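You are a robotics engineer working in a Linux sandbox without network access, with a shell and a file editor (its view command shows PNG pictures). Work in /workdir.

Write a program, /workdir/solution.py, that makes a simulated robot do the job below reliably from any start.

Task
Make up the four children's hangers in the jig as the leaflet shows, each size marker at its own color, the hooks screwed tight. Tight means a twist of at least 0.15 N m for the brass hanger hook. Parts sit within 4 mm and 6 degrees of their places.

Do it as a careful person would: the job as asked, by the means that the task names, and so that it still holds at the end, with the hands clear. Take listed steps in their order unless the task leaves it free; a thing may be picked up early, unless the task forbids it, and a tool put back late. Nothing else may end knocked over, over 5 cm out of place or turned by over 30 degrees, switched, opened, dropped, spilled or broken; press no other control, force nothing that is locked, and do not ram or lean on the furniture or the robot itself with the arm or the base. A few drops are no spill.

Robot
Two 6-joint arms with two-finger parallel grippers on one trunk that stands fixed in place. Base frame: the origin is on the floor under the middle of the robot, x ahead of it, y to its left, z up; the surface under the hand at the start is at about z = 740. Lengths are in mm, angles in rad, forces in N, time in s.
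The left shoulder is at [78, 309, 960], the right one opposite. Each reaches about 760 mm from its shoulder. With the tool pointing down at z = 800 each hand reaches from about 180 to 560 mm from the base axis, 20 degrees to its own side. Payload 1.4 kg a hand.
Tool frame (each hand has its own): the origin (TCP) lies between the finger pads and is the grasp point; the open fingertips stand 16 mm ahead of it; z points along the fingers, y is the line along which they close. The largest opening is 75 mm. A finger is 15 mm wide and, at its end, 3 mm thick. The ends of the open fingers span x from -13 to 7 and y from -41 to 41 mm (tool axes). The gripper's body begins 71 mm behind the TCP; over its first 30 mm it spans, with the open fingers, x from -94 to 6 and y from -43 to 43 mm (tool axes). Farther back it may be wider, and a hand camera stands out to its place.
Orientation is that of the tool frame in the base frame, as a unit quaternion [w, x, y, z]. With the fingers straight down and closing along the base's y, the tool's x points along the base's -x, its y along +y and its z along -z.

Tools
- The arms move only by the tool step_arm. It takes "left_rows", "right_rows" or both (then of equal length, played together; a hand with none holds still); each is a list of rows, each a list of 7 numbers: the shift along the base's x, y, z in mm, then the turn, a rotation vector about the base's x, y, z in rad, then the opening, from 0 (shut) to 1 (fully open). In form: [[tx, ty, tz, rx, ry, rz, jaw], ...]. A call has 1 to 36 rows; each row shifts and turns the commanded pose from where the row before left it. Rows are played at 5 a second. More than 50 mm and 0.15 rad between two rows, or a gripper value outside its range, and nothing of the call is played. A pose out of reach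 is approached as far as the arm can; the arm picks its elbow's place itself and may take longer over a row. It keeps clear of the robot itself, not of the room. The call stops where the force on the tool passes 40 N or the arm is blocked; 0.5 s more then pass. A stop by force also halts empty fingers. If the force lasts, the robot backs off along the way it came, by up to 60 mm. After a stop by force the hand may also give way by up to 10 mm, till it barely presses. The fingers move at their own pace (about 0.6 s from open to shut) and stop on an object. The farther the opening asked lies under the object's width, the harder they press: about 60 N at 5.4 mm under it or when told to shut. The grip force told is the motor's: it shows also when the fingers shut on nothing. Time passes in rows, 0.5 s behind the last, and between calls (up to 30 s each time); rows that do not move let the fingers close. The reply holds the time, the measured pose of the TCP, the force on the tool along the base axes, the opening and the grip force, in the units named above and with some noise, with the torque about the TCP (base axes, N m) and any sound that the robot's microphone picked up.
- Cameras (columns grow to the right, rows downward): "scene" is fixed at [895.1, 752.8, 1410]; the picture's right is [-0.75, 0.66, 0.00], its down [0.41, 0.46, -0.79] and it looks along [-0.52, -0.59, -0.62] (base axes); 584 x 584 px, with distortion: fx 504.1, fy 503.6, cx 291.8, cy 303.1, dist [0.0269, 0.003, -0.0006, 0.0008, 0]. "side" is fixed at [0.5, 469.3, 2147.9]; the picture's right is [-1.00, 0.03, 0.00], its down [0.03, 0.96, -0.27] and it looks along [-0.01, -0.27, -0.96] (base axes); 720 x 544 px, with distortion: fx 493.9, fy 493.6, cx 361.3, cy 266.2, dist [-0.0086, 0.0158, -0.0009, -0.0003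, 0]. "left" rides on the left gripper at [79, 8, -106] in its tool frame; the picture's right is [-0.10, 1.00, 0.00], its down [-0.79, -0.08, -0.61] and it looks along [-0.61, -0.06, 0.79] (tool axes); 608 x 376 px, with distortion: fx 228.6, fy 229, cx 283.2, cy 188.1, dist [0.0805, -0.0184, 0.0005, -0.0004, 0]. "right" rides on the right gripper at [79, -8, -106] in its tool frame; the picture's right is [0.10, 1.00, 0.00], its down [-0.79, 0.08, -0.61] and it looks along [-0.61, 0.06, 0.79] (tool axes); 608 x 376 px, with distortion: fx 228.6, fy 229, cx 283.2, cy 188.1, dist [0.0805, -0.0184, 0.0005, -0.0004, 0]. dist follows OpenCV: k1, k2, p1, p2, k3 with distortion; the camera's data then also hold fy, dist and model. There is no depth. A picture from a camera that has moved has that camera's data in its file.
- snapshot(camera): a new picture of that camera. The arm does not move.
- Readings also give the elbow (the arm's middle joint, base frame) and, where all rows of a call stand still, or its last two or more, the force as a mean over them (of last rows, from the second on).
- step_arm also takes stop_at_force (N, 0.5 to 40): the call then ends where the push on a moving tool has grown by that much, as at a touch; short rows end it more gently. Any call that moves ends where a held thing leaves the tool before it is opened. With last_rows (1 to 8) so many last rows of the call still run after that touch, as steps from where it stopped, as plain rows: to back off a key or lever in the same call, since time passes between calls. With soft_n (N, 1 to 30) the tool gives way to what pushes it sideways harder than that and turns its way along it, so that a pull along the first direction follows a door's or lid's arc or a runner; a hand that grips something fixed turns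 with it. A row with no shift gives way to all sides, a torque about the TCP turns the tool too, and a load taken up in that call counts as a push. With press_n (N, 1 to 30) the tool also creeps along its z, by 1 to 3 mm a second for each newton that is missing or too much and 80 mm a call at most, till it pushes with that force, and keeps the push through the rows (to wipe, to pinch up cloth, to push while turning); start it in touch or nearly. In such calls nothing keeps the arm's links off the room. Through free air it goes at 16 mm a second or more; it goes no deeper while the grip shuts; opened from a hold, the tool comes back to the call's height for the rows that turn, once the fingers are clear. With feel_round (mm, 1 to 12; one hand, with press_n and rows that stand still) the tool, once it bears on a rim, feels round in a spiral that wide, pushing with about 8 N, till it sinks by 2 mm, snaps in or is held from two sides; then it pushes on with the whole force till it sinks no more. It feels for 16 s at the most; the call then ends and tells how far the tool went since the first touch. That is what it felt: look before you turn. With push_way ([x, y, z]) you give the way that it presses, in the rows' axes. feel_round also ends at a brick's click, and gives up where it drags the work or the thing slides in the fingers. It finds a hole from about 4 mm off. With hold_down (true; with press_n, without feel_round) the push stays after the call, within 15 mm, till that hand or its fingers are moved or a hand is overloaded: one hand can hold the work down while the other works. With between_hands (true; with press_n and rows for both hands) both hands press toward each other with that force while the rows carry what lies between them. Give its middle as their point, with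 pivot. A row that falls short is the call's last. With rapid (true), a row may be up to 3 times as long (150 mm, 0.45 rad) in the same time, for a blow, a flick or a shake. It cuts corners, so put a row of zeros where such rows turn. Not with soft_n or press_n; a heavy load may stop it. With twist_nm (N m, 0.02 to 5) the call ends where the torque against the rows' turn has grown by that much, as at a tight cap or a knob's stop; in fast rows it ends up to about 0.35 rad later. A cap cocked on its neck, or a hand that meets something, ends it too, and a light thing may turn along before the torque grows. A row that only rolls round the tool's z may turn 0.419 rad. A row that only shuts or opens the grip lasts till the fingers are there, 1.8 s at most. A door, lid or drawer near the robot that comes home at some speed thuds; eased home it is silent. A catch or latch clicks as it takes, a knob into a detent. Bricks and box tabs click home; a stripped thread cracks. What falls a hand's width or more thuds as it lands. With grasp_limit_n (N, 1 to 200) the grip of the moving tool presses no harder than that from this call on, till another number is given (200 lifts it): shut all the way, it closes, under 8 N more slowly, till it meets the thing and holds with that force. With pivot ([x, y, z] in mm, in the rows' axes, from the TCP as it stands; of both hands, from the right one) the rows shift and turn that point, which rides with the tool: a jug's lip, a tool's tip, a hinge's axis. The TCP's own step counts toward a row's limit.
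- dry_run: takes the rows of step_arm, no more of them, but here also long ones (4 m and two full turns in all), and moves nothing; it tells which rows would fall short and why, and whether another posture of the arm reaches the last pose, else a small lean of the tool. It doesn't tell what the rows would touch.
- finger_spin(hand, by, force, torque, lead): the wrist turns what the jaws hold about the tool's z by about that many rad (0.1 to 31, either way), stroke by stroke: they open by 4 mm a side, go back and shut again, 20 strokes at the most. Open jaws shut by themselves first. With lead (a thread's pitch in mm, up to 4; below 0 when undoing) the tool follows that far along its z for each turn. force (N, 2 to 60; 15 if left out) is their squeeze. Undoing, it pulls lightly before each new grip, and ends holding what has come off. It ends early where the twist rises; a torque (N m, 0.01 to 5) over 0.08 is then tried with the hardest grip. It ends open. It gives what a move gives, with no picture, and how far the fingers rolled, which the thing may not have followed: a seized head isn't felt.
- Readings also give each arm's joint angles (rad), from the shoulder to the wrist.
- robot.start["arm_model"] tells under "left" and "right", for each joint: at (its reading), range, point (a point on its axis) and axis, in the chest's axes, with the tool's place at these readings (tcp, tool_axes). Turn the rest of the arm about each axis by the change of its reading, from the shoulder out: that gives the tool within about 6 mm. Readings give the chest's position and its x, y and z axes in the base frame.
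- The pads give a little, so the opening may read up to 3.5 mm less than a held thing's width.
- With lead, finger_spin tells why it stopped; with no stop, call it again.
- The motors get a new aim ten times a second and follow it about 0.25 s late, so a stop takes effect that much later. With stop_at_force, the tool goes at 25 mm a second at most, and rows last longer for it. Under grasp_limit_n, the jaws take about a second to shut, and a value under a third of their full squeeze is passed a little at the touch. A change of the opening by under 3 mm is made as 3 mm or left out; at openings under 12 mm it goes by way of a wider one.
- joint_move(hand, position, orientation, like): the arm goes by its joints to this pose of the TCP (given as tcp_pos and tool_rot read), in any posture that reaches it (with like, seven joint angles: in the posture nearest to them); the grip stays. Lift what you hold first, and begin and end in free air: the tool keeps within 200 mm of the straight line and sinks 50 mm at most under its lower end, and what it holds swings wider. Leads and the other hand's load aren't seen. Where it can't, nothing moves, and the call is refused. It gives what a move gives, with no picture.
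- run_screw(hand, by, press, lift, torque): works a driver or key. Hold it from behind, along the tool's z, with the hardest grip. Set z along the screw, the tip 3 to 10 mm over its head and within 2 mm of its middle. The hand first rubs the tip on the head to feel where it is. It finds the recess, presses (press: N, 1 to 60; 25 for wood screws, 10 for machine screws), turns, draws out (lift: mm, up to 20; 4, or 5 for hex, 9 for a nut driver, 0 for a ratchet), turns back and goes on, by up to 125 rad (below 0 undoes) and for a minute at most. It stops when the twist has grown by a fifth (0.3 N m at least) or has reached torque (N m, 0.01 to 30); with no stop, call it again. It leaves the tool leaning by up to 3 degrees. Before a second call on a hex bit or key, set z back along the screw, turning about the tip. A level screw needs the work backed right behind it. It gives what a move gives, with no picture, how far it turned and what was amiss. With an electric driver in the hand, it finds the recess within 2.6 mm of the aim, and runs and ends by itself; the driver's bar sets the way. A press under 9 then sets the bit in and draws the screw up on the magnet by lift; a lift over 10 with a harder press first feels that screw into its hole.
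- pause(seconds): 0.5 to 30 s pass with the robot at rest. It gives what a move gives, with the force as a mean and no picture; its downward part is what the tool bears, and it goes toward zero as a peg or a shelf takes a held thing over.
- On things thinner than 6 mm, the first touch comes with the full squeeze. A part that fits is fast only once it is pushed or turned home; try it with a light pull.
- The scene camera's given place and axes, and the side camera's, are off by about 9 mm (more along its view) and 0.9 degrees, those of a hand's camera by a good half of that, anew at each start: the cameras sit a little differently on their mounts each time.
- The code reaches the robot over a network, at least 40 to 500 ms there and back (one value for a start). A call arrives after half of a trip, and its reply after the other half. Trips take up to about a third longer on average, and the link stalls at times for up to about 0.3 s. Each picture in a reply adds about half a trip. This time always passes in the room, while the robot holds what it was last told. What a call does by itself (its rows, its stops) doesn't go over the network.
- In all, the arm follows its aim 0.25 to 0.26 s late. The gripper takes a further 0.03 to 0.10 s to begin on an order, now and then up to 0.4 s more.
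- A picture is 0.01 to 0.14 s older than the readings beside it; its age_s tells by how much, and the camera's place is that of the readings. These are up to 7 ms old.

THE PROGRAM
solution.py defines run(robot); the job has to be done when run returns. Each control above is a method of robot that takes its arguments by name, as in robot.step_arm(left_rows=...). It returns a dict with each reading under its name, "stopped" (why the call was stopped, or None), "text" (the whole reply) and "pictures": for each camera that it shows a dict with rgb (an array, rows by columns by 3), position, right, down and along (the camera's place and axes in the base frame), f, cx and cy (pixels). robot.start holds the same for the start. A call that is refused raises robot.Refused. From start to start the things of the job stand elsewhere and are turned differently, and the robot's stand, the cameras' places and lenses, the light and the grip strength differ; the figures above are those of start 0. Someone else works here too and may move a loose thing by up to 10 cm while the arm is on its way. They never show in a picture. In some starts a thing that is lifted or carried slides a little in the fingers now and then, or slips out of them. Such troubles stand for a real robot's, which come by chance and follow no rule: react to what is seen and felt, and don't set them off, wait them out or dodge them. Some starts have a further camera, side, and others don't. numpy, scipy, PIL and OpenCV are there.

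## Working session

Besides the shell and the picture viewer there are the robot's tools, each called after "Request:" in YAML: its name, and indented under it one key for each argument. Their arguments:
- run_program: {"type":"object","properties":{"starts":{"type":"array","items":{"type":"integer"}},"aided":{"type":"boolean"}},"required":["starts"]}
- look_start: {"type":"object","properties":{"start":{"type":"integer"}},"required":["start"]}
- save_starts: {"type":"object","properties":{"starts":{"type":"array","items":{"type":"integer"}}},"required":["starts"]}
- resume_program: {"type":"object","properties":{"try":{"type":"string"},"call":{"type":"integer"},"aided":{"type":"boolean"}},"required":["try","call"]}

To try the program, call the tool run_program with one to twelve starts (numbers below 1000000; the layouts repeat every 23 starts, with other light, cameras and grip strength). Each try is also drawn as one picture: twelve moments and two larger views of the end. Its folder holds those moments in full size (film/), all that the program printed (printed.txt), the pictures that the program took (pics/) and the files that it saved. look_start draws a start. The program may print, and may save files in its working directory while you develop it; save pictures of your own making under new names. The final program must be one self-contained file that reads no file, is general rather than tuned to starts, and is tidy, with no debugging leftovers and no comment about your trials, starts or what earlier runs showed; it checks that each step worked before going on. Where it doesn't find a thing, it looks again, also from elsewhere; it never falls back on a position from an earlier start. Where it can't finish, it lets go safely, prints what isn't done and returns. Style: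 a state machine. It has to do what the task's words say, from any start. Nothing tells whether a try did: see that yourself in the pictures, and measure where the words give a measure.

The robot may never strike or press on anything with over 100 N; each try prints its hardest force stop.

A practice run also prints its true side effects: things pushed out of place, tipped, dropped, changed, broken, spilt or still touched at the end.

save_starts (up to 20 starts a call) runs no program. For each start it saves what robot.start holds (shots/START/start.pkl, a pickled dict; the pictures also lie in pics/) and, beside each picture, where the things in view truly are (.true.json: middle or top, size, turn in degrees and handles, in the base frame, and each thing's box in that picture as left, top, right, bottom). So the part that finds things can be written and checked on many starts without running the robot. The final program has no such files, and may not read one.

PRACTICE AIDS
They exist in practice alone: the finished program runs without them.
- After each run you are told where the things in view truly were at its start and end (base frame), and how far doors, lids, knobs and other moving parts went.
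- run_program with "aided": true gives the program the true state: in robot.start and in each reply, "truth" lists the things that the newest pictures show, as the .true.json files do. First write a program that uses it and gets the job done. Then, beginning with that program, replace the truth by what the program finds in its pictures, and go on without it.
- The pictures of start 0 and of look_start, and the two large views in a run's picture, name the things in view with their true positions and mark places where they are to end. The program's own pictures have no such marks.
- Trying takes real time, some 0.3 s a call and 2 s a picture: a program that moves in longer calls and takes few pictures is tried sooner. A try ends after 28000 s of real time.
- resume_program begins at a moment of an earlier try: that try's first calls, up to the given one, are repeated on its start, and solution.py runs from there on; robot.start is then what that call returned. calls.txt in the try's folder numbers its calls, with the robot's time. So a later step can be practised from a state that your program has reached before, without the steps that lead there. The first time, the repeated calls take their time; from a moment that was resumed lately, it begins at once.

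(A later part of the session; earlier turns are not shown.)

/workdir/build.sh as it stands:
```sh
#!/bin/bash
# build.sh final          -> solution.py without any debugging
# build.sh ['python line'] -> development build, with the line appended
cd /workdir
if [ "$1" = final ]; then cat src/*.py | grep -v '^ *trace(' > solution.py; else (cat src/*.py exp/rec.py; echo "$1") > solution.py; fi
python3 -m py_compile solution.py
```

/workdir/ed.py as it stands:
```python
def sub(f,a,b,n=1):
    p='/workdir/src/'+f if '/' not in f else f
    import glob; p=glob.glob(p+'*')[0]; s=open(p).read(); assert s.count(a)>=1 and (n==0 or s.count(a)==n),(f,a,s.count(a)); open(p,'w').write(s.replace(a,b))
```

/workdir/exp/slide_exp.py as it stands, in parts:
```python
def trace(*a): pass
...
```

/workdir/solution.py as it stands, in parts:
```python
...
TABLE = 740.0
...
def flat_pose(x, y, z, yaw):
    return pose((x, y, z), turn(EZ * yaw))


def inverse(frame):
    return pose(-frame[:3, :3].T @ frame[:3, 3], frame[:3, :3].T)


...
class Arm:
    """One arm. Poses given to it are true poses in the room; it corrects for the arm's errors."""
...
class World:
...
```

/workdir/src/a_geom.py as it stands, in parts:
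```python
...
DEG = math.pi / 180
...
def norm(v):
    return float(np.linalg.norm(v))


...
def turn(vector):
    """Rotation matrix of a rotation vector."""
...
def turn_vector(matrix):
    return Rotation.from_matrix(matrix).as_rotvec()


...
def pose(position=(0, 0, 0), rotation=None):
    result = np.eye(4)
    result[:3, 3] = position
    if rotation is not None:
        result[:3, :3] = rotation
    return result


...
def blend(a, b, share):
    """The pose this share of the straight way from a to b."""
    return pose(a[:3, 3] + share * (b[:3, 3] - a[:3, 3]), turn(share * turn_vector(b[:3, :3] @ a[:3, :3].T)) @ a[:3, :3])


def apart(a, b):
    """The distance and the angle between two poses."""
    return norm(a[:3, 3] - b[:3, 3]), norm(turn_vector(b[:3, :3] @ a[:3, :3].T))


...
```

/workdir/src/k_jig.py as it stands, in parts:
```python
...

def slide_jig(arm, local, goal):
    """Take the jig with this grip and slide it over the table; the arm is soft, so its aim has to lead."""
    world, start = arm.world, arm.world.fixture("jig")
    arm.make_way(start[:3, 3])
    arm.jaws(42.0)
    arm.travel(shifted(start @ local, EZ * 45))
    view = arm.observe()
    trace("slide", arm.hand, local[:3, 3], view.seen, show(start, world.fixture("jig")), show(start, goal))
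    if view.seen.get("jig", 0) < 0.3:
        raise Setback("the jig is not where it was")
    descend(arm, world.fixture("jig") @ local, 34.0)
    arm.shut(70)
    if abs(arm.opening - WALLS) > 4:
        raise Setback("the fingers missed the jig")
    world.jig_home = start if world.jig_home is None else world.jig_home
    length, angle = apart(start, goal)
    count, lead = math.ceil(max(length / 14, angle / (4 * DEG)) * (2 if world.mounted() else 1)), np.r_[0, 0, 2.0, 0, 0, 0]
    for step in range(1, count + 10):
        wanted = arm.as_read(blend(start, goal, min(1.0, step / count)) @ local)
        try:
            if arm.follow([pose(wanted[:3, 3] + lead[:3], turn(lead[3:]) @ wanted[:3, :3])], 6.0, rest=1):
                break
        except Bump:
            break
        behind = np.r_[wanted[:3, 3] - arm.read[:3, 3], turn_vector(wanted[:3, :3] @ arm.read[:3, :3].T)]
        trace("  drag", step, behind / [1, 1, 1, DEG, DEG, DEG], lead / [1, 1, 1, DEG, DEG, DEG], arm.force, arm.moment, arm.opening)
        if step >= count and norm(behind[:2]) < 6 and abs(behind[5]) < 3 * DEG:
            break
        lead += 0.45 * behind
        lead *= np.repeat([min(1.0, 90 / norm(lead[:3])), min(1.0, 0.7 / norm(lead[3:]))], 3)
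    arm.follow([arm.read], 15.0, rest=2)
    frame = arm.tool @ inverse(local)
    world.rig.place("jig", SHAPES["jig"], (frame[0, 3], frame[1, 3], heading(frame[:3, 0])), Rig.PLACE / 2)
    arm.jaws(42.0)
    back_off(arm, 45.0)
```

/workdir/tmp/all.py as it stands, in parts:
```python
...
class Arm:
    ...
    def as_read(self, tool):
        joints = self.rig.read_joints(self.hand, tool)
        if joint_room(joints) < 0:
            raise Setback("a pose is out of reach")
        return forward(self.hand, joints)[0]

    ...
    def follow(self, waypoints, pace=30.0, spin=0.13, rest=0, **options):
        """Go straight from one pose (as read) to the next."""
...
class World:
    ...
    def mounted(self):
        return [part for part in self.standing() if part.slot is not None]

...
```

```bash
cd /workdir && cat > tmp/e1.py <<'E'
from ed import sub
s=open('src/k_jig.py').read()
a=s.index('    length, angle = apart(start, goal)\n    count, lead'); b=s.index('    arm.follow([arm.read], 15.0, rest=2)')
s=s[:a]+'    drag_jig(arm, local, start, goal)\n'+s[b:]
s=s.replace('''def slide_jig(arm, local, goal):
    """Take the jig with this grip and slide it over the table; the arm is soft, so its aim has to lead."""
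''','''def drag_jig(arm, local, start, goal):
    """The arm is soft, so its aim has to lead; where the hand jams the jig onto the table, the aim is raised first."""
    length, angle = apart(start, goal)
    count = math.ceil(max(length / 14, angle / (4 * DEG)) * (4 if arm.world.mounted() else 1))
    step, bumps, lead = 1, 0, np.r_[0, 0, 2.0, 0, 0, 0]
    for _ in range(2 * count + 20):
        wanted = arm.as_read(blend(start, goal, min(1.0, step / count)) @ local)
        try:
            if arm.follow([pose(wanted[:3, 3] + lead[:3], turn(lead[3:]) @ wanted[:3, :3])], 6.0, rest=1):
                return
            pressure = arm.force[2]
        except Bump:
            pressure, bumps = 25.0, bumps + 1
        behind = np.r_[wanted[:3, 3] - arm.read[:3, 3], turn_vector(wanted[:3, :3] @ arm.read[:3, :3].T)]
        trace("  drag", step, behind / [1, 1, 1, DEG, DEG, DEG], lead / [1, 1, 1, DEG, DEG, DEG], arm.force, arm.moment, arm.opening)
        if bumps > 2 or step > count + 8 or step >= count and norm(behind[:2]) < 6 and abs(behind[5]) < 3 * DEG:
            return
        lead[2] += 0.25 * max(0.0, pressure - 1) + 0.45 * behind[2]
        if pressure < 8 or behind[2] < -3:
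            step, lead = step + 1, lead + 0.45 * behind * (1, 1, 0, 1, 1, 1)
        lead *= np.repeat([90 / max(90, norm(lead[:3])), 0.7 / max(0.7, norm(lead[3:]))], 3)


def slide_jig(arm, local, goal):
    """Take the jig with this grip and slide it over the table."""
''')
open('src/k_jig.py','w').write(s)
E
PYTHONPATH=. python3 tmp/e1.py; sed -n '/^def drag_jig/,$p' src/k_jig.py; grep -n "^def norm\|^norm" -A2 src/a_geom.py; grep -c "def drag" src/*.py | grep -v ":0"
python3 - <<'E'
used=set(range(35))|{36,39,41,46,48,53,54,57,58,60,61,62,63,64,66,111,113,114,116,118,119,120,121,124,125,127,128}
print({l:[s for s in range(138,260) if s%23==l][:4] for l in range(23)})
E
```

```text
def drag_jig(arm, local, start, goal):
    """The arm is soft, so its aim has to lead; where the hand jams the jig onto the table, the aim is raised first."""
    length, angle = apart(start, goal)
    count = math.ceil(max(length / 14, angle / (4 * DEG)) * (4 if arm.world.mounted() else 1))
    step, bumps, lead = 1, 0, np.r_[0, 0, 2.0, 0, 0, 0]
    for _ in range(2 * count + 20):
        wanted = arm.as_read(blend(start, goal, min(1.0, step / count)) @ local)
        try:
            if arm.follow([pose(wanted[:3, 3] + lead[:3], turn(lead[3:]) @ wanted[:3, :3])], 6.0, rest=1):
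                return
            pressure = arm.force[2]
        except Bump:
            pressure, bumps = 25.0, bumps + 1
        behind = np.r_[wanted[:3, 3] - arm.read[:3, 3], turn_vector(wanted[:3, :3] @ arm.read[:3, :3].T)]
        trace("  drag", step, behind / [1, 1, 1, DEG, DEG, DEG], lead / [1, 1, 1, DEG, DEG, DEG], arm.force, arm.moment, arm.opening)
        if bumps > 2 or step > count + 8 or step >= count and norm(behind[:2]) < 6 and abs(behind[5]) < 3 * DEG:
            return
        lead[2] += 0.25 * max(0.0, pressure - 1) + 0.45 * behind[2]
        if pressure < 8 or behind[2] < -3:
            step, lead = step + 1, lead + 0.45 * behind * (1, 1, 0, 1, 1, 1)
        lead *= np.repeat([90 / max(90, norm(lead[:3])), 0.7 / max(0.7, norm(lead[3:]))], 3)


def slide_jig(arm, local, goal):
    """Take the jig with this grip and slide it over the table."""
    world, start = arm.world, arm.world.fixture("jig")
    arm.make_way(start[:3, 3])
    arm.jaws(42.0)
    arm.travel(shifted(start @ local, EZ * 45))
    view = arm.observe()
    trace("slide", arm.hand, local[:3, 3], view.seen, show(start, world.fixture("jig")), show(start, goal))
    if view.seen.get("jig", 0) < 0.3:
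        raise Setback("the jig is not where it was")
    descend(arm, world.fixture("jig") @ local, 34.0)
    arm.shut(70)
    if abs(arm.opening - WALLS) > 4:
        raise Setback("the fingers missed the jig")
    world.jig_home = start if world.jig_home is None else world.jig_home
    drag_jig(arm, local, start, goal)
    arm.follow([arm.read], 15.0, rest=2)
    frame = arm.tool @ inverse(local)
    world.rig.place("jig", SHAPES["jig"], (frame[0, 3], frame[1, 3], heading(frame[:3, 0])), Rig.PLACE / 2)
    arm.jaws(42.0)
    back_off(arm, 45.0)
29:def norm(v):
30-    return float(np.linalg.norm(v))
31-
src/k_jig.py:1
{0: [138, 161, 184, 207], 1: [139, 162, 185, 208], 2: [140, 163, 186, 209], 3: [141, 164, 187, 210], 4: [142, 165, 188, 211], 5: [143, 166, 189, 212], 6: [144, 167, 190, 213], 7: [145, 168, 191, 214], 8: [146, 169, 192, 215], 9: [147, 170, 193, 216], 10: [148, 171, 194, 217], 11: [149, 172, 195, 218], 12: [150, 173, 196, 219], 13: [151, 174, 197, 220], 14: [152, 175, 198, 221], 15: [153, 176, 199, 222], 16: [154, 177, 200, 223], 17: [155, 178, 201, 224], 18: [156, 179, 202, 225], 19: [157, 180, 203, 226], 20: [158, 181, 204, 227], 21: [159, 182, 205, 228], 22: [160, 183, 206, 229]}
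```

```bash
cd /workdir && cat > tmp/e1.py <<'E'
from ed import sub
sub('k_','''        lead[2] += 0.25 * max(0.0, pressure - 1) + 0.45 * behind[2]
        if pressure < 8 or behind[2] < -3:
''','''        presses = pressure > 1 and behind[2] > -8
        lead[2] += max(0.25 * (pressure - 1), 0.45 * behind[2]) if presses else 0.45 * behind[2]
        if pressure < 8 or not presses:
''')
E
PYTHONPATH=. python3 tmp/e1.py; cat > exp/slide_exp.py <<'E'

N=[0]
def trace(*a):
    N[0]+=1
    if N[0]<14 or N[0]%5==0 or 'drag' not in a[0]: print(*a[1:5])
np.set_printoptions(suppress=True,precision=1,linewidth=400)
def run(robot):
    world=World(); arm=Arm(robot,'left',world); Arm(robot,'right',world); arm.jaw=0.0
    world.mounted=lambda: [1]; arm.as_read=lambda t:t
    start,goal=flat_pose(442,175,TABLE,71*DEG),flat_pose(545,110,TABLE,4*DEG)
    drag_jig(arm,inverse(start)@arm.read,start,goal); print(N)
E
cat src/*.py exp/slide_exp.py > solution.py
```

```text
(no output)
```

Request:
resume_program:
  try: "032_start119"
  call: 1585

```text
start 119: the program ran to its end; ended at 2874 s after 73 calls; force stops 0; side effects: hanger jig is still touched; picture: runs/037_start119/film.png
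truly, at the start (base frame, mm): hanger jig middle [549.0, 104.0, 771.0], turned 4.0 degrees; hanger body middle [520.0, 523.0, 795.0], turned -1.0 degrees; cedar ring middle [468.0, -24.0, 752.0], turned 57.0 degrees; pink size marker middle [423.0, -179.0, 756.0], turned 23.0 degrees; hanger body middle [520.0, 483.0, 795.0], turned -1.0 degrees; cedar ring middle [559.0, -166.0, 752.0], turned 13.0 degrees; yellow size marker middle [517.0, -53.0, 756.0], turned -92.0 degrees; hanger body middle [519.0, 443.0, 795.0], turned -1.0 degrees; cedar ring middle [401.0, -127.0, 750.0], turned -59.0 degrees; green size marker middle [499.0, -280.0, 756.0], turned 150.0 degrees; hanger body middle [518.0, 403.0, 795.0], turned -1.0 degrees; cedar ring middle [442.0, -249.0, 752.0], turned 88.0 degrees; blue size marker middle [457.0, -131.0, 756.0], turned -44.0 degrees; brass hanger hook middle [638.0, -46.0, 748.0], turned -139.0 degrees; brass hanger hook middle [617.0, -155.0, 751.0], turned 38.0 degrees; brass hanger hook middle [588.0, -220.0, 753.0], turned -99.0 degrees
truly, at the end (base frame, mm): hanger jig middle [544.0, 117.0, 771.0], turned 8.0 degrees; hanger body middle [642.0, 130.0, 803.0], turned -82.0 degrees; cedar ring middle [642.0, 131.0, 822.0], turned -137.0 degrees; pink size marker middle [446.0, 104.0, 835.0], turned -50.0 degrees; hanger body middle [576.0, 121.0, 803.0], turned -82.0 degrees; cedar ring middle [512.0, 113.0, 822.0], turned -132.0 degrees; yellow size marker middle [511.0, 113.0, 835.0], turned 112.0 degrees; hanger body middle [511.0, 113.0, 803.0], turned -82.0 degrees; cedar ring middle [445.0, 104.0, 822.0], turned -124.0 degrees; green size marker middle [577.0, 121.0, 835.0], turned 113.0 degrees; hanger body middle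 [446.0, 104.0, 803.0], turned -82.0 degrees; cedar ring middle [576.0, 121.0, 822.0], turned 49.0 degrees; blue size marker middle [642.0, 131.0, 835.0], turned 65.0 degrees; brass hanger hook middle [642.0, 131.0, 883.0], turned 98.0 degrees; brass hanger hook middle [446.0, 104.0, 883.0], turned 96.0 degrees; brass hanger hook middle [511.0, 112.0, 883.0], turned -81.0 degrees
1 [ 1.  -0.8 -0.4 -0.  -0.2 -1. ] [0. 0. 2. 0. 0. 0.] [ 0.1 -2.5 -5. ]
2 [ 1.8 -1.1  0.   0.3 -0.5 -1.3] [ 0.5 -0.4  1.8 -0.  -0.1 -0.5] [-9.1 -1.1  4.4]
3 [ 2.7 -1.3  0.4  0.5 -1.1 -1.1] [ 1.3 -0.9  2.7  0.1 -0.3 -1. ] [-14.   -0.1  12. ]
3 [ 2.9 -1.3 -0.7  0.4 -1.2 -1.1] [ 1.3 -0.9  5.4  0.1 -0.3 -1. ] [-2.5 -3.9 -3.1]
4 [ 3.9 -1.4 -0.2  0.5 -1.3 -1.3] [ 2.6 -1.5  5.1  0.3 -0.9 -1.5] [-11.2  -0.9   5.3]
5 [ 4.3 -1.4  0.2  0.6 -1.6 -1.3] [ 4.3 -2.1  6.2  0.6 -1.5 -2.1] [-19.6   4.3  16.1]
5 [ 4.5 -1.1 -1.   0.3 -1.9 -1.1] [ 4.3 -2.1 10.   0.6 -1.5 -2.1] [-5.2 -1.6 -0.1]
6 [ 5.1 -1.4  0.   0.3 -2.3 -1.1] [ 6.3 -2.6  9.5  0.7 -2.3 -2.6] [-18.2   3.8  12.7]
6 [ 5.3 -1.7 -0.4  0.5 -2.3 -0.9] [ 6.3 -2.6 12.4  0.7 -2.3 -2.6] [-6.1 -2.7  3.3]
7 [ 6.  -1.5 -0.2  0.6 -2.3 -1.1] [ 8.7 -3.4 13.   0.9 -3.4 -3. ] [-15.6   2.3  10.8]
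7 [ 6.  -1.9 -1.2  0.4 -2.2 -1. ] [ 8.7 -3.4 15.5  0.9 -3.4 -3. ] [-6.3 -3.5 -2.4]
8 [ 4.4 -2.2 -0.5  0.  -1.6 -0.4] [11.4 -4.2 14.9  1.1 -4.4 -3.4] [-15.2   4.7  12.3]
8 [ 4.4 -2.  -1.4 -0.  -1.5 -0.3] [11.4 -4.2 17.7  1.1 -4.4 -3.4] [-8.5  0.8  1.9]
10 [ 3.4 -1.5 -1.1 -0.4 -0.9 -0.4] [15.  -6.3 18.9  0.7 -5.7 -3.7] [-12.    3.    7.3]
14 [-0.2 -1.8 -2.  -0.6 -0.3 -0.4] [17.3 -9.3 22.1 -0.2 -6.9 -4. ] [-9.7  3.8  1.8]
19 [-1.1 -2.2 -1.9 -0.2 -0.1 -0.9] [ 15.7 -14.   22.1  -1.4  -7.2  -5.3] [-11.7   6.8   4.6]
24 [-1.9 -0.6 -2.3 -0.2  0.2 -0.2] [ 12.  -17.5  21.6  -2.3  -7.   -6.5] [-5.1  5.9  0.2]
29 [-0.7  0.7 -2.2  0.1  0.1  0.2] [  9.2 -17.7  20.1  -2.6  -6.3  -6.9] [-8.   6.7  3. ]
34 [ 0.6  1.3 -2.6  0.3 -0.1  0.4] [  9.3 -16.1  19.5  -2.3  -6.5  -6.5] [-7.3  5.4  1.1]
39 [ 0.8  1.3 -2.9 -0.1 -0.3  0.7] [ 11.5 -12.8  18.8  -1.8  -6.8  -5.7] [-11.2   3.6   1.3]
44 [ 1.9  1.6 -3.1  0.  -0.2  0.2] [15.5 -9.9 16.9 -1.4 -7.6 -4.7] [-8.   3.1  0.9]
49 [ 2.1  1.5 -2.9  0.8 -0.6  0.4] [20.7 -6.2 14.9 -0.7 -8.7 -3.9] [-10.4   3.9   5.3]
54 [-0.3 -0.6 -3.8 -0.7  0.1  0.1] [23.7 -4.9 16.2 -0.1 -9.4 -3.4] [-9.7  2.4  0.7]
59 [-3.1 -0.7 -4.7 -0.7  0.7  0.3] [24.  -6.6 16.8 -0.9 -9.6 -3.6] [-6.7  2.  -2.9]
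64 [ 1.2 -0.1 -4.1 -0.2 -0.1 -0.3] [21.7 -8.  12.6 -1.6 -9.2 -3.8] [-9.5  3.6  3.6]
[73]
```

```bash
cd /workdir && ./build.sh final && cp solution.py tmp/final_038.py && rm -rf tmp/src_038 && cp -r src tmp/src_038 && grep -c "trace" solution.py; python3 -m pyflakes solution.py 2>&1 | head -3; diff tmp/final_032.py solution.py | wc -l
```

```text
0
python3.13: No module named pyflakes
45
```

Request:
run_program:
  starts: [138,140,142,145,146,149,152,153,154,155,156,158]

```text
start 138: the program ran to its end; ended at 2366 s after 1352 calls; force stops 0; side effects: none; picture: runs/038_start138/film.png
truly, at the start (base frame, mm): hanger jig middle [508.0, 170.0, 771.0], turned -90.0 degrees; hanger body middle [519.0, 485.0, 795.0], turned 1.0 degrees; cedar ring middle [484.0, -132.0, 752.0], turned -72.0 degrees; pink size marker middle [499.0, -183.0, 756.0], turned -113.0 degrees; hanger body middle [520.0, 445.0, 795.0], turned 1.0 degrees; cedar ring middle [523.0, -62.0, 752.0], turned -166.0 degrees; yellow size marker middle [520.0, 7.0, 750.0], turned -175.0 degrees; hanger body middle [521.0, 405.0, 795.0], turned 1.0 degrees; cedar ring middle [442.0, -68.0, 752.0], turned 45.0 degrees; green size marker middle [548.0, -274.0, 756.0], turned 159.0 degrees; hanger body middle [521.0, 365.0, 795.0], turned 1.0 degrees; cedar ring middle [603.0, -285.0, 749.0], turned -7.0 degrees; blue size marker middle [380.0, -73.0, 748.0], turned 124.0 degrees; brass hanger hook middle [575.0, -41.0, 788.0], turned 7.0 degrees; brass hanger hook middle [583.0, -106.0, 788.0], turned 7.0 degrees; brass hanger hook middle [556.0, -176.0, 753.0], turned -174.0 degrees
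truly, at the end (base frame, mm): hanger jig middle [429.0, 176.0, 771.0], turned -98.0 degrees; hanger body middle [443.0, 275.0, 803.0], turned -8.0 degrees; cedar ring middle [434.0, 209.0, 822.0], turned -128.0 degrees; pink size marker middle [443.0, 275.0, 835.0], turned -91.0 degrees; hanger body middle [433.0, 209.0, 803.0], turned -8.0 degrees; cedar ring middle [424.0, 143.0, 822.0], turned -179.0 degrees; yellow size marker middle [433.0, 209.0, 835.0], turned -74.0 degrees; hanger body middle [425.0, 144.0, 803.0], turned -8.0 degrees; cedar ring middle [415.0, 78.0, 822.0], turned 40.0 degrees; green size marker middle [425.0, 143.0, 835.0], turned -132.0 degrees; hanger body middle [416.0, 78.0, 803.0], turned -8.0 degrees; cedar ring middle [443.0, 275.0, 823.0], turned 50.0 degrees; blue size marker middle [415.0, 78.0, 835.0], turned 77.0 degrees; brass hanger hook middle [416.0, 78.0, 883.0], turned -5.0 degrees; brass hanger hook middle [425.0, 144.0, 883.0], turned -8.0 degrees; brass hanger hook middle [442.0, 274.0, 883.0], turned 173.0 degrees
Setback: the jig is not where it was.
All four hangers are made up; their hooks are tight at 0.30, 0.28, 0.29, 0.30 N m.

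start 140: the program ran to its end; ended at 2914 s after 1652 calls; force stops 0; side effects: none; picture: runs/038_start140/film.png
truly, at the start (base frame, mm): hanger jig middle [462.0, 193.0, 771.0], turned -9.0 degrees; hanger body middle [428.0, 462.0, 795.0], turned -3.0 degrees; cedar ring middle [344.0, -81.0, 752.0], turned 164.0 degrees; pink size marker middle [485.0, -191.0, 756.0], turned 101.0 degrees; hanger body middle [426.0, 422.0, 795.0], turned -3.0 degrees; cedar ring middle [499.0, -46.0, 749.0], turned 36.0 degrees; yellow size marker middle [475.0, -114.0, 756.0], turned 124.0 degrees; hanger body middle [423.0, 382.0, 795.0], turned -3.0 degrees; cedar ring middle [485.0, -270.0, 752.0], turned -78.0 degrees; green size marker middle [423.0, -267.0, 756.0], turned 64.0 degrees; hanger body middle [421.0, 342.0, 795.0], turned -3.0 degrees; cedar ring middle [329.0, -194.0, 749.0], turned -99.0 degrees; blue size marker middle [395.0, -160.0, 756.0], turned 44.0 degrees; brass hanger hook middle [557.0, -55.0, 750.0], turned 152.0 degrees; brass hanger hook middle [572.0, -140.0, 745.0], turned 168.0 degrees; brass hanger hook middle [518.0, -228.0, 788.0], turned 0.0 degrees
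truly, at the end (base frame, mm): hanger jig middle [449.0, 185.0, 771.0], turned 5.0 degrees; hanger body middle [548.0, 194.0, 803.0], turned -85.0 degrees; cedar ring middle [548.0, 194.0, 823.0], turned 169.0 degrees; pink size marker middle [351.0, 177.0, 835.0], turned -22.0 degrees; hanger body middle [482.0, 187.0, 803.0], turned -85.0 degrees; cedar ring middle [482.0, 187.0, 822.0], turned 49.0 degrees; yellow size marker middle [416.0, 181.0, 835.0], turned 55.0 degrees; hanger body middle [416.0, 182.0, 803.0], turned -85.0 degrees; cedar ring middle [351.0, 177.0, 822.0], turned -39.0 degrees; green size marker middle [481.0, 187.0, 835.0], turned 50.0 degrees; hanger body middle [351.0, 176.0, 803.0], turned -85.0 degrees; cedar ring middle [415.0, 181.0, 822.0], turned -96.0 degrees; blue size marker middle [547.0, 194.0, 835.0], turned 51.0 degrees; brass hanger hook middle [548.0, 195.0, 883.0], turned 95.0 degrees; brass hanger hook middle [482.0, 188.0, 883.0], turned 95.0 degrees; brass hanger hook middle [416.0, 182.0, 883.0], turned 94.0 degrees
All four hangers are made up; their hooks are tight at 0.31, 0.30, 0.30, 0.30 N m.

start 142: the program ran to its end; ended at 2967 s after 1636 calls; force stops 0; side effects: none; picture: runs/038_start142/film.png
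truly, at the start (base frame, mm): hanger jig middle [549.0, 104.0, 771.0], turned 4.0 degrees; hanger body middle [520.0, 523.0, 795.0], turned -1.0 degrees; cedar ring middle [468.0, -24.0, 752.0], turned 57.0 degrees; pink size marker middle [423.0, -179.0, 756.0], turned 23.0 degrees; hanger body middle [520.0, 483.0, 795.0], turned -1.0 degrees; cedar ring middle [559.0, -166.0, 752.0], turned 13.0 degrees; yellow size marker middle [517.0, -53.0, 756.0], turned -92.0 degrees; hanger body middle [519.0, 443.0, 795.0], turned -1.0 degrees; cedar ring middle [401.0, -127.0, 750.0], turned -59.0 degrees; green size marker middle [499.0, -280.0, 756.0], turned 150.0 degrees; hanger body middle [518.0, 403.0, 795.0], turned -1.0 degrees; cedar ring middle [442.0, -249.0, 752.0], turned 88.0 degrees; blue size marker middle [457.0, -131.0, 756.0], turned -44.0 degrees; brass hanger hook middle [638.0, -46.0, 748.0], turned -139.0 degrees; brass hanger hook middle [617.0, -155.0, 751.0], turned 38.0 degrees; brass hanger hook middle [588.0, -220.0, 753.0], turned -99.0 degrees
truly, at the end (base frame, mm): hanger jig middle [551.0, 108.0, 771.0], turned 6.0 degrees; hanger body middle [649.0, 119.0, 803.0], turned -84.0 degrees; cedar ring middle [453.0, 98.0, 822.0], turned 92.0 degrees; pink size marker middle [452.0, 97.0, 835.0], turned -38.0 degrees; hanger body middle [583.0, 112.0, 803.0], turned -84.0 degrees; cedar ring middle [584.0, 113.0, 822.0], turned -131.0 degrees; yellow size marker middle [518.0, 104.0, 835.0], turned 115.0 degrees; hanger body middle [518.0, 104.0, 803.0], turned -84.0 degrees; cedar ring middle [649.0, 120.0, 822.0], turned -94.0 degrees; green size marker middle [583.0, 112.0, 835.0], turned 112.0 degrees; hanger body middle [452.0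, 97.0, 803.0], turned -84.0 degrees; cedar ring middle [517.0, 105.0, 822.0], turned 34.0 degrees; blue size marker middle [649.0, 120.0, 835.0], turned -85.0 degrees; brass hanger hook middle [452.0, 97.0, 883.0], turned 96.0 degrees; brass hanger hook middle [649.0, 119.0, 883.0], turned 98.0 degrees; brass hanger hook middle [518.0, 104.0, 883.0], turned -81.0 degrees
Setback: the pink is not where it was.
All four hangers are made up; their hooks are tight at 0.29, 0.28, 0.28, 0.28 N m.

start 145: the program ran to its end; ended at 2929 s after 1536 calls; force stops 0; side effects: none; picture: runs/038_start145/film.png
truly, at the start (base frame, mm): hanger jig middle [536.0, 284.0, 771.0], turned -122.0 degrees; hanger body middle [520.0, 623.0, 795.0], turned -7.0 degrees; cedar ring middle [379.0, -33.0, 749.0], turned -174.0 degrees; pink size marker middle [517.0, -92.0, 756.0], turned 44.0 degrees; hanger body middle [516.0, 583.0, 795.0], turned -7.0 degrees; cedar ring middle [428.0, 63.0, 752.0], turned -31.0 degrees; yellow size marker middle [506.0, 77.0, 756.0], turned 7.0 degrees; hanger body middle [511.0, 543.0, 795.0], turned -7.0 degrees; cedar ring middle [461.0, -69.0, 752.0], turned 12.0 degrees; green size marker middle [498.0, -144.0, 756.0], turned -90.0 degrees; hanger body middle [506.0, 504.0, 795.0], turned -7.0 degrees; cedar ring middle [389.0, -144.0, 751.0], turned 102.0 degrees; blue size marker middle [472.0, -17.0, 756.0], turned 169.0 degrees; brass hanger hook middle [740.0, -17.0, 745.0], turned -154.0 degrees; brass hanger hook middle [581.0, -24.0, 752.0], turned 89.0 degrees; brass hanger hook middle [571.0, -95.0, 753.0], turned -175.0 degrees
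truly, at the end (base frame, mm): hanger jig middle [534.0, 281.0, 771.0], turned -123.0 degrees; hanger body middle [588.0, 364.0, 803.0], turned -33.0 degrees; cedar ring middle [552.0, 309.0, 822.0], turned -151.0 degrees; pink size marker middle [588.0, 364.0, 835.0], turned 153.0 degrees; hanger body middle [552.0, 308.0, 803.0], turned -33.0 degrees; cedar ring middle [587.0, 364.0, 822.0], turned -21.0 degrees; yellow size marker middle [552.0, 309.0, 835.0], turned -42.0 degrees; hanger body middle [516.0, 253.0, 803.0], turned -33.0 degrees; cedar ring middle [517.0, 252.0, 822.0], turned 46.0 degrees; green size marker middle [516.0, 253.0, 835.0], turned -65.0 degrees; hanger body middle [480.0, 198.0, 803.0], turned -33.0 degrees; cedar ring middle [481.0, 197.0, 822.0], turned 126.0 degrees; blue size marker middle [481.0, 198.0, 835.0], turned 137.0 degrees; brass hanger hook middle [480.0, 198.0, 883.0], turned 146.0 degrees; brass hanger hook middle [588.0, 364.0, 883.0], turned 148.0 degrees; brass hanger hook middle [552.0, 309.0, 883.0], turned 149.0 degrees
Setback: the hook slipped out of the fingers.
All four hangers are made up; their hooks are tight at 0.29, 0.31, 0.28, 0.30 N m.

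start 146: the program ran to its end; ended at 2774 s after 1507 calls; force stops 0; side effects: none; picture: runs/038_start146/film.png
truly, at the start (base frame, mm): hanger jig middle [419.0, 209.0, 771.0], turned 10.0 degrees; hanger body middle [502.0, 524.0, 795.0], turned 5.0 degrees; cedar ring middle [336.0, -26.0, 752.0], turned 25.0 degrees; pink size marker middle [430.0, -106.0, 756.0], turned 64.0 degrees; hanger body middle [506.0, 484.0, 795.0], turned 5.0 degrees; cedar ring middle [366.0, -74.0, 752.0], turned 99.0 degrees; yellow size marker middle [415.0, 55.0, 750.0], turned -176.0 degrees; hanger body middle [509.0, 444.0, 795.0], turned 5.0 degrees; cedar ring middle [358.0, -129.0, 752.0], turned -177.0 degrees; green size marker middle [479.0, -248.0, 750.0], turned 16.0 degrees; hanger body middle [513.0, 404.0, 795.0], turned 5.0 degrees; cedar ring middle [395.0, -234.0, 752.0], turned 40.0 degrees; blue size marker middle [434.0, -64.0, 756.0], turned -81.0 degrees; brass hanger hook middle [627.0, 19.0, 745.0], turned 172.0 degrees; brass hanger hook middle [520.0, -33.0, 750.0], turned -63.0 degrees; brass hanger hook middle [481.0, -101.0, 753.0], turned 98.0 degrees
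truly, at the end (base frame, mm): hanger jig middle [417.0, 207.0, 771.0], turned 10.0 degrees; hanger body middle [514.0, 224.0, 803.0], turned -80.0 degrees; cedar ring middle [513.0, 224.0, 822.0], turned 71.0 degrees; pink size marker middle [319.0, 190.0, 835.0], turned 64.0 degrees; hanger body middle [449.0, 212.0, 803.0], turned -80.0 degrees; cedar ring middle [449.0, 212.0, 822.0], turned 159.0 degrees; yellow size marker middle [384.0, 201.0, 835.0], turned 12.0 degrees; hanger body middle [384.0, 201.0, 803.0], turned -80.0 degrees; cedar ring middle [384.0, 201.0, 822.0], turned -30.0 degrees; green size marker middle [450.0, 213.0, 835.0], turned 4.0 degrees; hanger body middle [319.0, 190.0, 803.0], turned -80.0 degrees; cedar ring middle [319.0, 190.0, 822.0], turned 99.0 degrees; blue size marker middle [514.0, 224.0, 835.0], turned 159.0 degrees; brass hanger hook middle [449.0, 213.0, 883.0], turned 102.0 degrees; brass hanger hook middle [514.0, 224.0, 883.0], turned 97.0 degrees; brass hanger hook middle [384.0, 201.0, 883.0], turned -81.0 degrees
Setback: the hook cannot be brought to its place.
All four hangers are made up; their hooks are tight at 0.31, 0.30, 0.28, 0.34 N m.

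start 149: the program ran to its end; ended at 4140 s after 2113 calls; force stops 0; side effects: none; picture: runs/038_start149/film.png
truly, at the start (base frame, mm): hanger jig middle [505.0, 204.0, 771.0], turned 180.0 degrees; hanger body middle [466.0, 444.0, 795.0], turned 3.0 degrees; cedar ring middle [412.0, -85.0, 752.0], turned -49.0 degrees; pink size marker middle [498.0, -228.0, 756.0], turned -90.0 degrees; hanger body middle [468.0, 404.0, 795.0], turned 3.0 degrees; cedar ring middle [471.0, -151.0, 752.0], turned 4.0 degrees; yellow size marker middle [524.0, -63.0, 756.0], turned -116.0 degrees; hanger body middle [470.0, 364.0, 795.0], turned 3.0 degrees; cedar ring middle [430.0, -228.0, 752.0], turned 90.0 degrees; green size marker middle [498.0, -294.0, 756.0], turned -90.0 degrees; hanger body middle [473.0, 324.0, 795.0], turned 3.0 degrees; cedar ring middle [419.0, -288.0, 752.0], turned 23.0 degrees; blue size marker middle [383.0, -143.0, 752.0], turned 29.0 degrees; brass hanger hook middle [595.0, -119.0, 752.0], turned 150.0 degrees; brass hanger hook middle [568.0, -162.0, 788.0], turned 0.0 degrees; brass hanger hook middle [556.0, -246.0, 753.0], turned -14.0 degrees
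truly, at the end (base frame, mm): hanger jig middle [499.0, 185.0, 771.0], turned -178.0 degrees; hanger body middle [598.0, 188.0, 803.0], turned -88.0 degrees; cedar ring middle [400.0, 181.0, 822.0], turned -2.0 degrees; pink size marker middle [597.0, 189.0, 835.0], turned -167.0 degrees; hanger body middle [532.0, 186.0, 803.0], turned -88.0 degrees; cedar ring middle [597.0, 189.0, 823.0], turned -3.0 degrees; yellow size marker middle [532.0, 187.0, 835.0], turned -48.0 degrees; hanger body middle [466.0, 182.0, 803.0], turned -88.0 degrees; cedar ring middle [466.0, 183.0, 823.0], turned 29.0 degrees; green size marker middle [466.0, 183.0, 835.0], turned 169.0 degrees; hanger body middle [400.0, 181.0, 803.0], turned -88.0 degrees; cedar ring middle [532.0, 186.0, 822.0], turned -47.0 degrees; blue size marker middle [400.0, 181.0, 835.0], turned 32.0 degrees; brass hanger hook middle [598.0, 190.0, 883.0], turned 93.0 degrees; brass hanger hook middle [400.0, 181.0, 883.0], turned -86.0 degrees; brass hanger hook middle [467.0, 182.0, 883.0], turned -89.0 degrees
Setback: the hook is not where it was.
Setback: the hook cannot be brought to its place.
Setback: the hook cannot be brought to its place.
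Setback: the hook does not sit in the fingers as it should.
Setback: the right hand was stopped on its way.
Setback: the hanger cannot be reached.
All four hangers are made up; their hooks are tight at 0.29, 0.28, 0.30, 0.28 N m.

start 152: the program ran to its end; ended at 2887 s after 1357 calls; force stops 0; side effects: none; picture: runs/038_start152/film.png
truly, at the start (base frame, mm): hanger jig middle [458.0, 270.0, 771.0], turned -90.0 degrees; hanger body middle [413.0, 620.0, 795.0], turned 14.0 degrees; cedar ring middle [375.0, 81.0, 752.0], turned 103.0 degrees; pink size marker middle [448.0, -78.0, 756.0], turned -90.0 degrees; hanger body middle [423.0, 581.0, 795.0], turned 14.0 degrees; cedar ring middle [397.0, -74.0, 752.0], turned -47.0 degrees; yellow size marker middle [448.0, 54.0, 756.0], turned -90.0 degrees; hanger body middle [433.0, 543.0, 795.0], turned 14.0 degrees; cedar ring middle [329.0, -83.0, 749.0], turned 68.0 degrees; green size marker middle [498.0, -194.0, 748.0], turned 122.0 degrees; hanger body middle [442.0, 504.0, 795.0], turned 14.0 degrees; cedar ring middle [376.0, -15.0, 752.0], turned -107.0 degrees; blue size marker middle [427.0, 8.0, 756.0], turned 75.0 degrees; brass hanger hook middle [572.0, 117.0, 745.0], turned 82.0 degrees; brass hanger hook middle [537.0, -33.0, 753.0], turned -140.0 degrees; brass hanger hook middle [518.0, -78.0, 788.0], turned 0.0 degrees
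truly, at the end (base frame, mm): hanger jig middle [458.0, 270.0, 771.0], turned -90.0 degrees; hanger body middle [458.0, 369.0, 803.0], turned 0.0 degrees; cedar ring middle [458.0, 172.0, 822.0], turned 114.0 degrees; pink size marker middle [458.0, 369.0, 835.0], turned -12.0 degrees; hanger body middle [459.0, 303.0, 803.0], turned 0.0 degrees; cedar ring middle [459.0, 303.0, 823.0], turned 73.0 degrees; yellow size marker middle [459.0, 303.0, 835.0], turned -51.0 degrees; hanger body middle [458.0, 237.0, 803.0], turned 0.0 degrees; cedar ring middle [459.0, 237.0, 822.0], turned 75.0 degrees; green size marker middle [459.0, 237.0, 835.0], turned 73.0 degrees; hanger body middle [458.0, 171.0, 803.0], turned 0.0 degrees; cedar ring middle [457.0, 369.0, 822.0], turned -48.0 degrees; blue size marker middle [458.0, 170.0, 835.0], turned 102.0 degrees; brass hanger hook middle [458.0, 171.0, 883.0], turned 179.0 degrees; brass hanger hook middle [458.0, 237.0, 883.0], turned 179.0 degrees; brass hanger hook middle [458.0, 369.0, 883.0], turned 177.0 degrees
Setback: no free way for the left hand.
All four hangers are made up; their hooks are tight at 0.32, 0.29, 0.29, 0.28 N m.

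start 153: the program ran to its end; ended at 2753 s after 1420 calls; force stops 0; side effects: none; picture: runs/038_start153/film.png
truly, at the start (base frame, mm): hanger jig middle [502.0, 230.0, 771.0], turned -31.0 degrees; hanger body middle [428.0, 545.0, 795.0], turned -1.0 degrees; cedar ring middle [346.0, 28.0, 752.0], turned -179.0 degrees; pink size marker middle [413.0, -107.0, 756.0], turned -7.0 degrees; hanger body middle [427.0, 505.0, 795.0], turned -1.0 degrees; cedar ring middle [390.0, -185.0, 752.0], turned 153.0 degrees; yellow size marker middle [428.0, -8.0, 756.0], turned -102.0 degrees; hanger body middle [427.0, 465.0, 795.0], turned -1.0 degrees; cedar ring middle [499.0, -142.0, 752.0], turned 9.0 degrees; green size marker middle [496.0, -226.0, 756.0], turned 174.0 degrees; hanger body middle [426.0, 425.0, 795.0], turned -1.0 degrees; cedar ring middle [330.0, -131.0, 749.0], turned -5.0 degrees; blue size marker middle [448.0, -62.0, 756.0], turned -90.0 degrees; brass hanger hook middle [633.0, -10.0, 745.0], turned 177.0 degrees; brass hanger hook middle [572.0, -62.0, 749.0], turned -141.0 degrees; brass hanger hook middle [561.0, -127.0, 749.0], turned -157.0 degrees
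truly, at the end (base frame, mm): hanger jig middle [501.0, 225.0, 771.0], turned -33.0 degrees; hanger body middle [417.0, 278.0, 803.0], turned 57.0 degrees; cedar ring middle [584.0, 171.0, 822.0], turned -118.0 degrees; pink size marker middle [416.0, 278.0, 835.0], turned -26.0 degrees; hanger body middle [472.0, 243.0, 803.0], turned 57.0 degrees; cedar ring middle [472.0, 242.0, 822.0], turned -110.0 degrees; yellow size marker middle [473.0, 242.0, 835.0], turned -75.0 degrees; hanger body middle [528.0, 207.0, 803.0], turned 57.0 degrees; cedar ring middle [417.0, 278.0, 822.0], turned 87.0 degrees; green size marker middle [528.0, 207.0, 835.0], turned -4.0 degrees; hanger body middle [584.0, 172.0, 803.0], turned 57.0 degrees; cedar ring middle [529.0, 206.0, 822.0], turned 114.0 degrees; blue size marker middle [583.0, 171.0, 835.0], turned -161.0 degrees; brass hanger hook middle [528.0, 207.0, 883.0], turned -123.0 degrees; brass hanger hook middle [584.0, 171.0, 883.0], turned -123.0 degrees; brass hanger hook middle [472.0, 242.0, 883.0], turned -122.0 degrees
All four hangers are made up; their hooks are tight at 0.29, 0.28, 0.28, 0.29 N m.

start 154: the program ran to its end; ended at 2939 s after 1725 calls; force stops 1, the hardest at 53 N; side effects: none; picture: runs/038_start154/film.png
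truly, at the start (base frame, mm): hanger jig middle [451.0, 169.0, 771.0], turned -5.0 degrees; hanger body middle [528.0, 487.0, 795.0], turned 7.0 degrees; cedar ring middle [552.0, -73.0, 752.0], turned -120.0 degrees; pink size marker middle [489.0, -213.0, 756.0], turned -102.0 degrees; hanger body middle [533.0, 447.0, 795.0], turned 7.0 degrees; cedar ring middle [436.0, -134.0, 752.0], turned 78.0 degrees; yellow size marker middle [496.0, -73.0, 756.0], turned -171.0 degrees; hanger body middle [537.0, 407.0, 795.0], turned 7.0 degrees; cedar ring middle [422.0, -199.0, 752.0], turned 78.0 degrees; green size marker middle [476.0, -291.0, 756.0], turned 153.0 degrees; hanger body middle [542.0, 367.0, 795.0], turned 7.0 degrees; cedar ring middle [616.0, -341.0, 744.0], turned 147.0 degrees; blue size marker middle [523.0, -130.0, 756.0], turned -174.0 degrees; brass hanger hook middle [613.0, -128.0, 750.0], turned 103.0 degrees; brass hanger hook middle [592.0, -195.0, 753.0], turned 179.0 degrees; brass hanger hook middle [575.0, -249.0, 750.0], turned -137.0 degrees
truly, at the end (base frame, mm): hanger jig middle [451.0, 171.0, 771.0], turned -1.0 degrees; hanger body middle [550.0, 169.0, 803.0], turned -91.0 degrees; cedar ring middle [484.0, 169.0, 822.0], turned -171.0 degrees; pink size marker middle [353.0, 173.0, 835.0], turned -145.0 degrees; hanger body middle [484.0, 170.0, 803.0], turned -91.0 degrees; cedar ring middle [551.0, 168.0, 822.0], turned 17.0 degrees; yellow size marker middle [418.0, 171.0, 835.0], turned -67.0 degrees; hanger body middle [418.0, 172.0, 803.0], turned -91.0 degrees; cedar ring middle [353.0, 174.0, 822.0], turned 3.0 degrees; green size marker middle [485.0, 170.0, 835.0], turned 129.0 degrees; hanger body middle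 [352.0, 173.0, 803.0], turned -92.0 degrees; cedar ring middle [418.0, 171.0, 822.0], turned 160.0 degrees; blue size marker middle [550.0, 169.0, 835.0], turned 67.0 degrees; brass hanger hook middle [550.0, 169.0, 883.0], turned 90.0 degrees; brass hanger hook middle [484.0, 171.0, 883.0], turned 90.0 degrees; brass hanger hook middle [352.0, 173.0, 883.0], turned -91.0 degrees
Setback: the body slipped out of the fingers.
Setback: the left arm has run into something.
All four hangers are made up; their hooks are tight at 0.30, 0.28, 0.30, 0.31 N m.

start 155: the program ran to its end; ended at 2462 s after 1407 calls; force stops 0; side effects: none; picture: runs/038_start155/film.png
truly, at the start (base frame, mm): hanger jig middle [431.0, 217.0, 771.0], turned -144.0 degrees; hanger body middle [443.0, 563.0, 795.0], turned -8.0 degrees; cedar ring middle [336.0, -3.0, 752.0], turned 92.0 degrees; pink size marker middle [377.0, -144.0, 756.0], turned -152.0 degrees; hanger body middle [437.0, 523.0, 795.0], turned -8.0 degrees; cedar ring middle [514.0, -236.0, 749.0], turned 79.0 degrees; yellow size marker middle [432.0, 42.0, 756.0], turned 41.0 degrees; hanger body middle [431.0, 484.0, 795.0], turned -8.0 degrees; cedar ring middle [455.0, -238.0, 750.0], turned 9.0 degrees; green size marker middle [402.0, -191.0, 756.0], turned -91.0 degrees; hanger body middle [426.0, 444.0, 795.0], turned -8.0 degrees; cedar ring middle [371.0, -93.0, 752.0], turned -106.0 degrees; blue size marker middle [323.0, -107.0, 756.0], turned 12.0 degrees; brass hanger hook middle [500.0, 10.0, 751.0], turned 172.0 degrees; brass hanger hook middle [500.0, -83.0, 750.0], turned -41.0 degrees; brass hanger hook middle [473.0, -126.0, 788.0], turned -1.0 degrees
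truly, at the end (base frame, mm): hanger jig middle [430.0, 218.0, 771.0], turned -144.0 degrees; hanger body middle [510.0, 275.0, 803.0], turned -54.0 degrees; cedar ring middle [510.0, 275.0, 822.0], turned -160.0 degrees; pink size marker middle [510.0, 275.0, 835.0], turned -90.0 degrees; hanger body middle [456.0, 237.0, 803.0], turned -54.0 degrees; cedar ring middle [348.0, 160.0, 822.0], turned 145.0 degrees; yellow size marker middle [456.0, 236.0, 835.0], turned 54.0 degrees; hanger body middle [403.0, 198.0, 803.0], turned -54.0 degrees; cedar ring middle [403.0, 199.0, 822.0], turned -176.0 degrees; green size marker middle [403.0, 198.0, 835.0], turned -107.0 degrees; hanger body middle [349.0, 160.0, 803.0], turned -55.0 degrees; cedar ring middle [456.0, 237.0, 822.0], turned -147.0 degrees; blue size marker middle [349.0, 160.0, 835.0], turned 97.0 degrees; brass hanger hook middle [509.0, 276.0, 883.0], turned 128.0 degrees; brass hanger hook middle [349.0, 160.0, 883.0], turned 125.0 degrees; brass hanger hook middle [456.0, 237.0, 883.0], turned 127.0 degrees
Setback: the ring is not where it was.
Setback: the hook slipped out of the fingers.
All four hangers are made up; their hooks are tight at 0.29, 0.29, 0.28, 0.28 N m.

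start 156: the program ran to its end; ended at 2355 s after 1317 calls; force stops 0; side effects: none; picture: runs/038_start156/film.png
truly, at the start (base frame, mm): hanger jig middle [453.0, 272.0, 771.0], turned 95.0 degrees; hanger body middle [447.0, 604.0, 795.0], turned -9.0 degrees; cedar ring middle [400.0, -159.0, 752.0], turned -177.0 degrees; pink size marker middle [410.0, -59.0, 756.0], turned 74.0 degrees; hanger body middle [441.0, 565.0, 795.0], turned -9.0 degrees; cedar ring middle [339.0, -20.0, 752.0], turned 94.0 degrees; yellow size marker middle [285.0, 68.0, 752.0], turned 11.0 degrees; hanger body middle [434.0, 525.0, 795.0], turned -9.0 degrees; cedar ring middle [344.0, -86.0, 752.0], turned 94.0 degrees; green size marker middle [469.0, -197.0, 750.0], turned -175.0 degrees; hanger body middle [428.0, 486.0, 795.0], turned -9.0 degrees; cedar ring middle [337.0, -149.0, 752.0], turned 161.0 degrees; blue size marker middle [407.0, -15.0, 756.0], turned -86.0 degrees; brass hanger hook middle [472.0, 56.0, 788.0], turned 4.0 degrees; brass hanger hook middle [477.0, -9.0, 788.0], turned 4.0 degrees; brass hanger hook middle [482.0, -75.0, 788.0], turned 4.0 degrees
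truly, at the end (base frame, mm): hanger jig middle [453.0, 272.0, 771.0], turned 95.0 degrees; hanger body middle [444.0, 371.0, 803.0], turned 5.0 degrees; cedar ring middle [450.0, 306.0, 822.0], turned -173.0 degrees; pink size marker middle [463.0, 174.0, 835.0], turned 141.0 degrees; hanger body middle [450.0, 305.0, 803.0], turned 5.0 degrees; cedar ring middle [463.0, 174.0, 822.0], turned 110.0 degrees; yellow size marker middle [457.0, 240.0, 835.0], turned -84.0 degrees; hanger body middle [456.0, 239.0, 803.0], turned 5.0 degrees; cedar ring middle [456.0, 240.0, 822.0], turned 140.0 degrees; green size marker middle [449.0, 304.0, 835.0], turned 117.0 degrees; hanger body middle [462.0, 174.0, 803.0], turned 5.0 degrees; cedar ring middle [444.0, 371.0, 822.0], turned 120.0 degrees; blue size marker middle [444.0, 371.0, 835.0], turned 10.0 degrees; brass hanger hook middle [463.0, 174.0, 883.0], turned 8.0 degrees; brass hanger hook middle [456.0, 239.0, 883.0], turned 5.0 degrees; brass hanger hook middle [444.0, 371.0, 883.0], turned 5.0 degrees
All four hangers are made up; their hooks are tight at 0.28, 0.29, 0.30, 0.31 N m.

start 158: the program ran to its end; ended at 3940 s after 2043 calls; force stops 0; side effects: none; picture: runs/038_start158/film.png
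truly, at the start (base frame, mm): hanger jig middle [437.0, 157.0, 771.0], turned 177.0 degrees; hanger body middle [427.0, 509.0, 795.0], turned 24.0 degrees; cedar ring middle [559.0, -168.0, 750.0], turned -75.0 degrees; pink size marker middle [414.0, -118.0, 756.0], turned 68.0 degrees; hanger body middle [444.0, 473.0, 795.0], turned 24.0 degrees; cedar ring middle [436.0, -245.0, 749.0], turned 25.0 degrees; yellow size marker middle [421.0, 3.0, 756.0], turned -167.0 degrees; hanger body middle [460.0, 436.0, 795.0], turned 24.0 degrees; cedar ring middle [337.0, -123.0, 750.0], turned 148.0 degrees; green size marker middle [417.0, -179.0, 756.0], turned -11.0 degrees; hanger body middle [477.0, 400.0, 795.0], turned 24.0 degrees; cedar ring middle [330.0, -238.0, 749.0], turned -23.0 degrees; blue size marker middle [481.0, -74.0, 756.0], turned 97.0 degrees; brass hanger hook middle [551.0, 32.0, 750.0], turned 51.0 degrees; brass hanger hook middle [586.0, -43.0, 745.0], turned 19.0 degrees; brass hanger hook middle [502.0, -119.0, 753.0], turned 82.0 degrees
truly, at the end (base frame, mm): hanger jig middle [436.0, 159.0, 771.0], turned 179.0 degrees; hanger body middle [469.0, 158.0, 803.0], turned -91.0 degrees; cedar ring middle [337.0, 162.0, 822.0], turned -95.0 degrees; pink size marker middle [534.0, 156.0, 835.0], turned 67.0 degrees; hanger body middle [403.0, 160.0, 803.0], turned -91.0 degrees; cedar ring middle [403.0, 160.0, 822.0], turned -76.0 degrees; yellow size marker middle [469.0, 158.0, 835.0], turned 169.0 degrees; hanger body middle [535.0, 157.0, 803.0], turned 89.0 degrees; cedar ring middle [536.0, 157.0, 822.0], turned 127.0 degrees; green size marker middle [403.0, 161.0, 835.0], turned -47.0 degrees; hanger body middle [337.0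, 161.0, 803.0], turned -91.0 degrees; cedar ring middle [468.0, 159.0, 822.0], turned -37.0 degrees; blue size marker middle [337.0, 162.0, 835.0], turned 73.0 degrees; brass hanger hook middle [535.0, 157.0, 883.0], turned 88.0 degrees; brass hanger hook middle [403.0, 160.0, 883.0], turned 89.0 degrees; brass hanger hook middle [469.0, 159.0, 883.0], turned 87.0 degrees
Setback: the body slipped out of the fingers.
Setback: no free way for the left hand.
Setback: the hook slipped out of the fingers.
Setback: the hook slipped out of the fingers.
All four hangers are made up; their hooks are tight at 0.30, 0.33, 0.29, 0.30 N m.
```

```bash
cd /workdir; head -90 runs/038_start138/calls.txt | tail -45 | tr '\n' ';'; ls runs/038_start138/pics | grep png | head -40 | tr '\n' ' '; ls runs/038_start138/film
```

```text
46 59.2 s step_arm;47 59.2 s snapshot;48 59.3 s snapshot;49 63.9 s step_arm;50 63.9 s snapshot;51 64.0 s snapshot;52 67.4 s step_arm;53 67.4 s snapshot;54 67.5 s snapshot;55 70.3 s step_arm;56 70.3 s snapshot;57 70.4 s snapshot;58 74.6 s step_arm;59 74.7 s snapshot;60 74.7 s snapshot;61 79.7 s step_arm;62 79.8 s snapshot;63 79.8 s snapshot;64 82.8 s step_arm;65 82.9 s snapshot;66 83.0 s snapshot;67 87.5 s step_arm;68 87.6 s snapshot;69 87.7 s snapshot;70 89.8 s step_arm;71 89.9 s snapshot;72 95.3 s step_arm;73 108.9 s step_arm;74 112.9 s step_arm;75 113.0 s snapshot;76 115.0 s step_arm;77 116.7 s step_arm;78 119.1 s step_arm;79 119.2 s snapshot;80 123.0 s step_arm;81 123.1 s snapshot;82 130.1 s step_arm;83 130.1 s snapshot;84 136.3 s step_arm;85 136.4 s snapshot;86 137.7 s step_arm;87 138.6 s step_arm;88 139.6 s step_arm;89 140.5 s step_arm;90 143.1 s step_arm;000_left.png 000_right.png 000_scene.png 000_side.png 001_left.png 003_left.png 006_left.png 007_left.png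 009_left.png 010_left.png 012_left.png 013_left.png 016_left.png 017_left.png 019_left.png 020_left.png 023_left.png 024_left.png 026_left.png 027_left.png 030_left.png 031_left.png 033_left.png 034_left.png 037_left.png 038_left.png 040_left.png 043_right.png 045_right.png 048_right.png 049_right.png 051_right.png 052_right.png 054_right.png 055_right.png 058_right.png 059_right.png 061_right.png 062_right.png 065_right.png 00_0s.png
01_64s.png
02_130s.png
03_206s.png
04_330s.png
05_513s.png
06_827s.png
07_1025s.png
08_1265s.png
09_1562s.png
10_1925s.png
11_2366s.png
```

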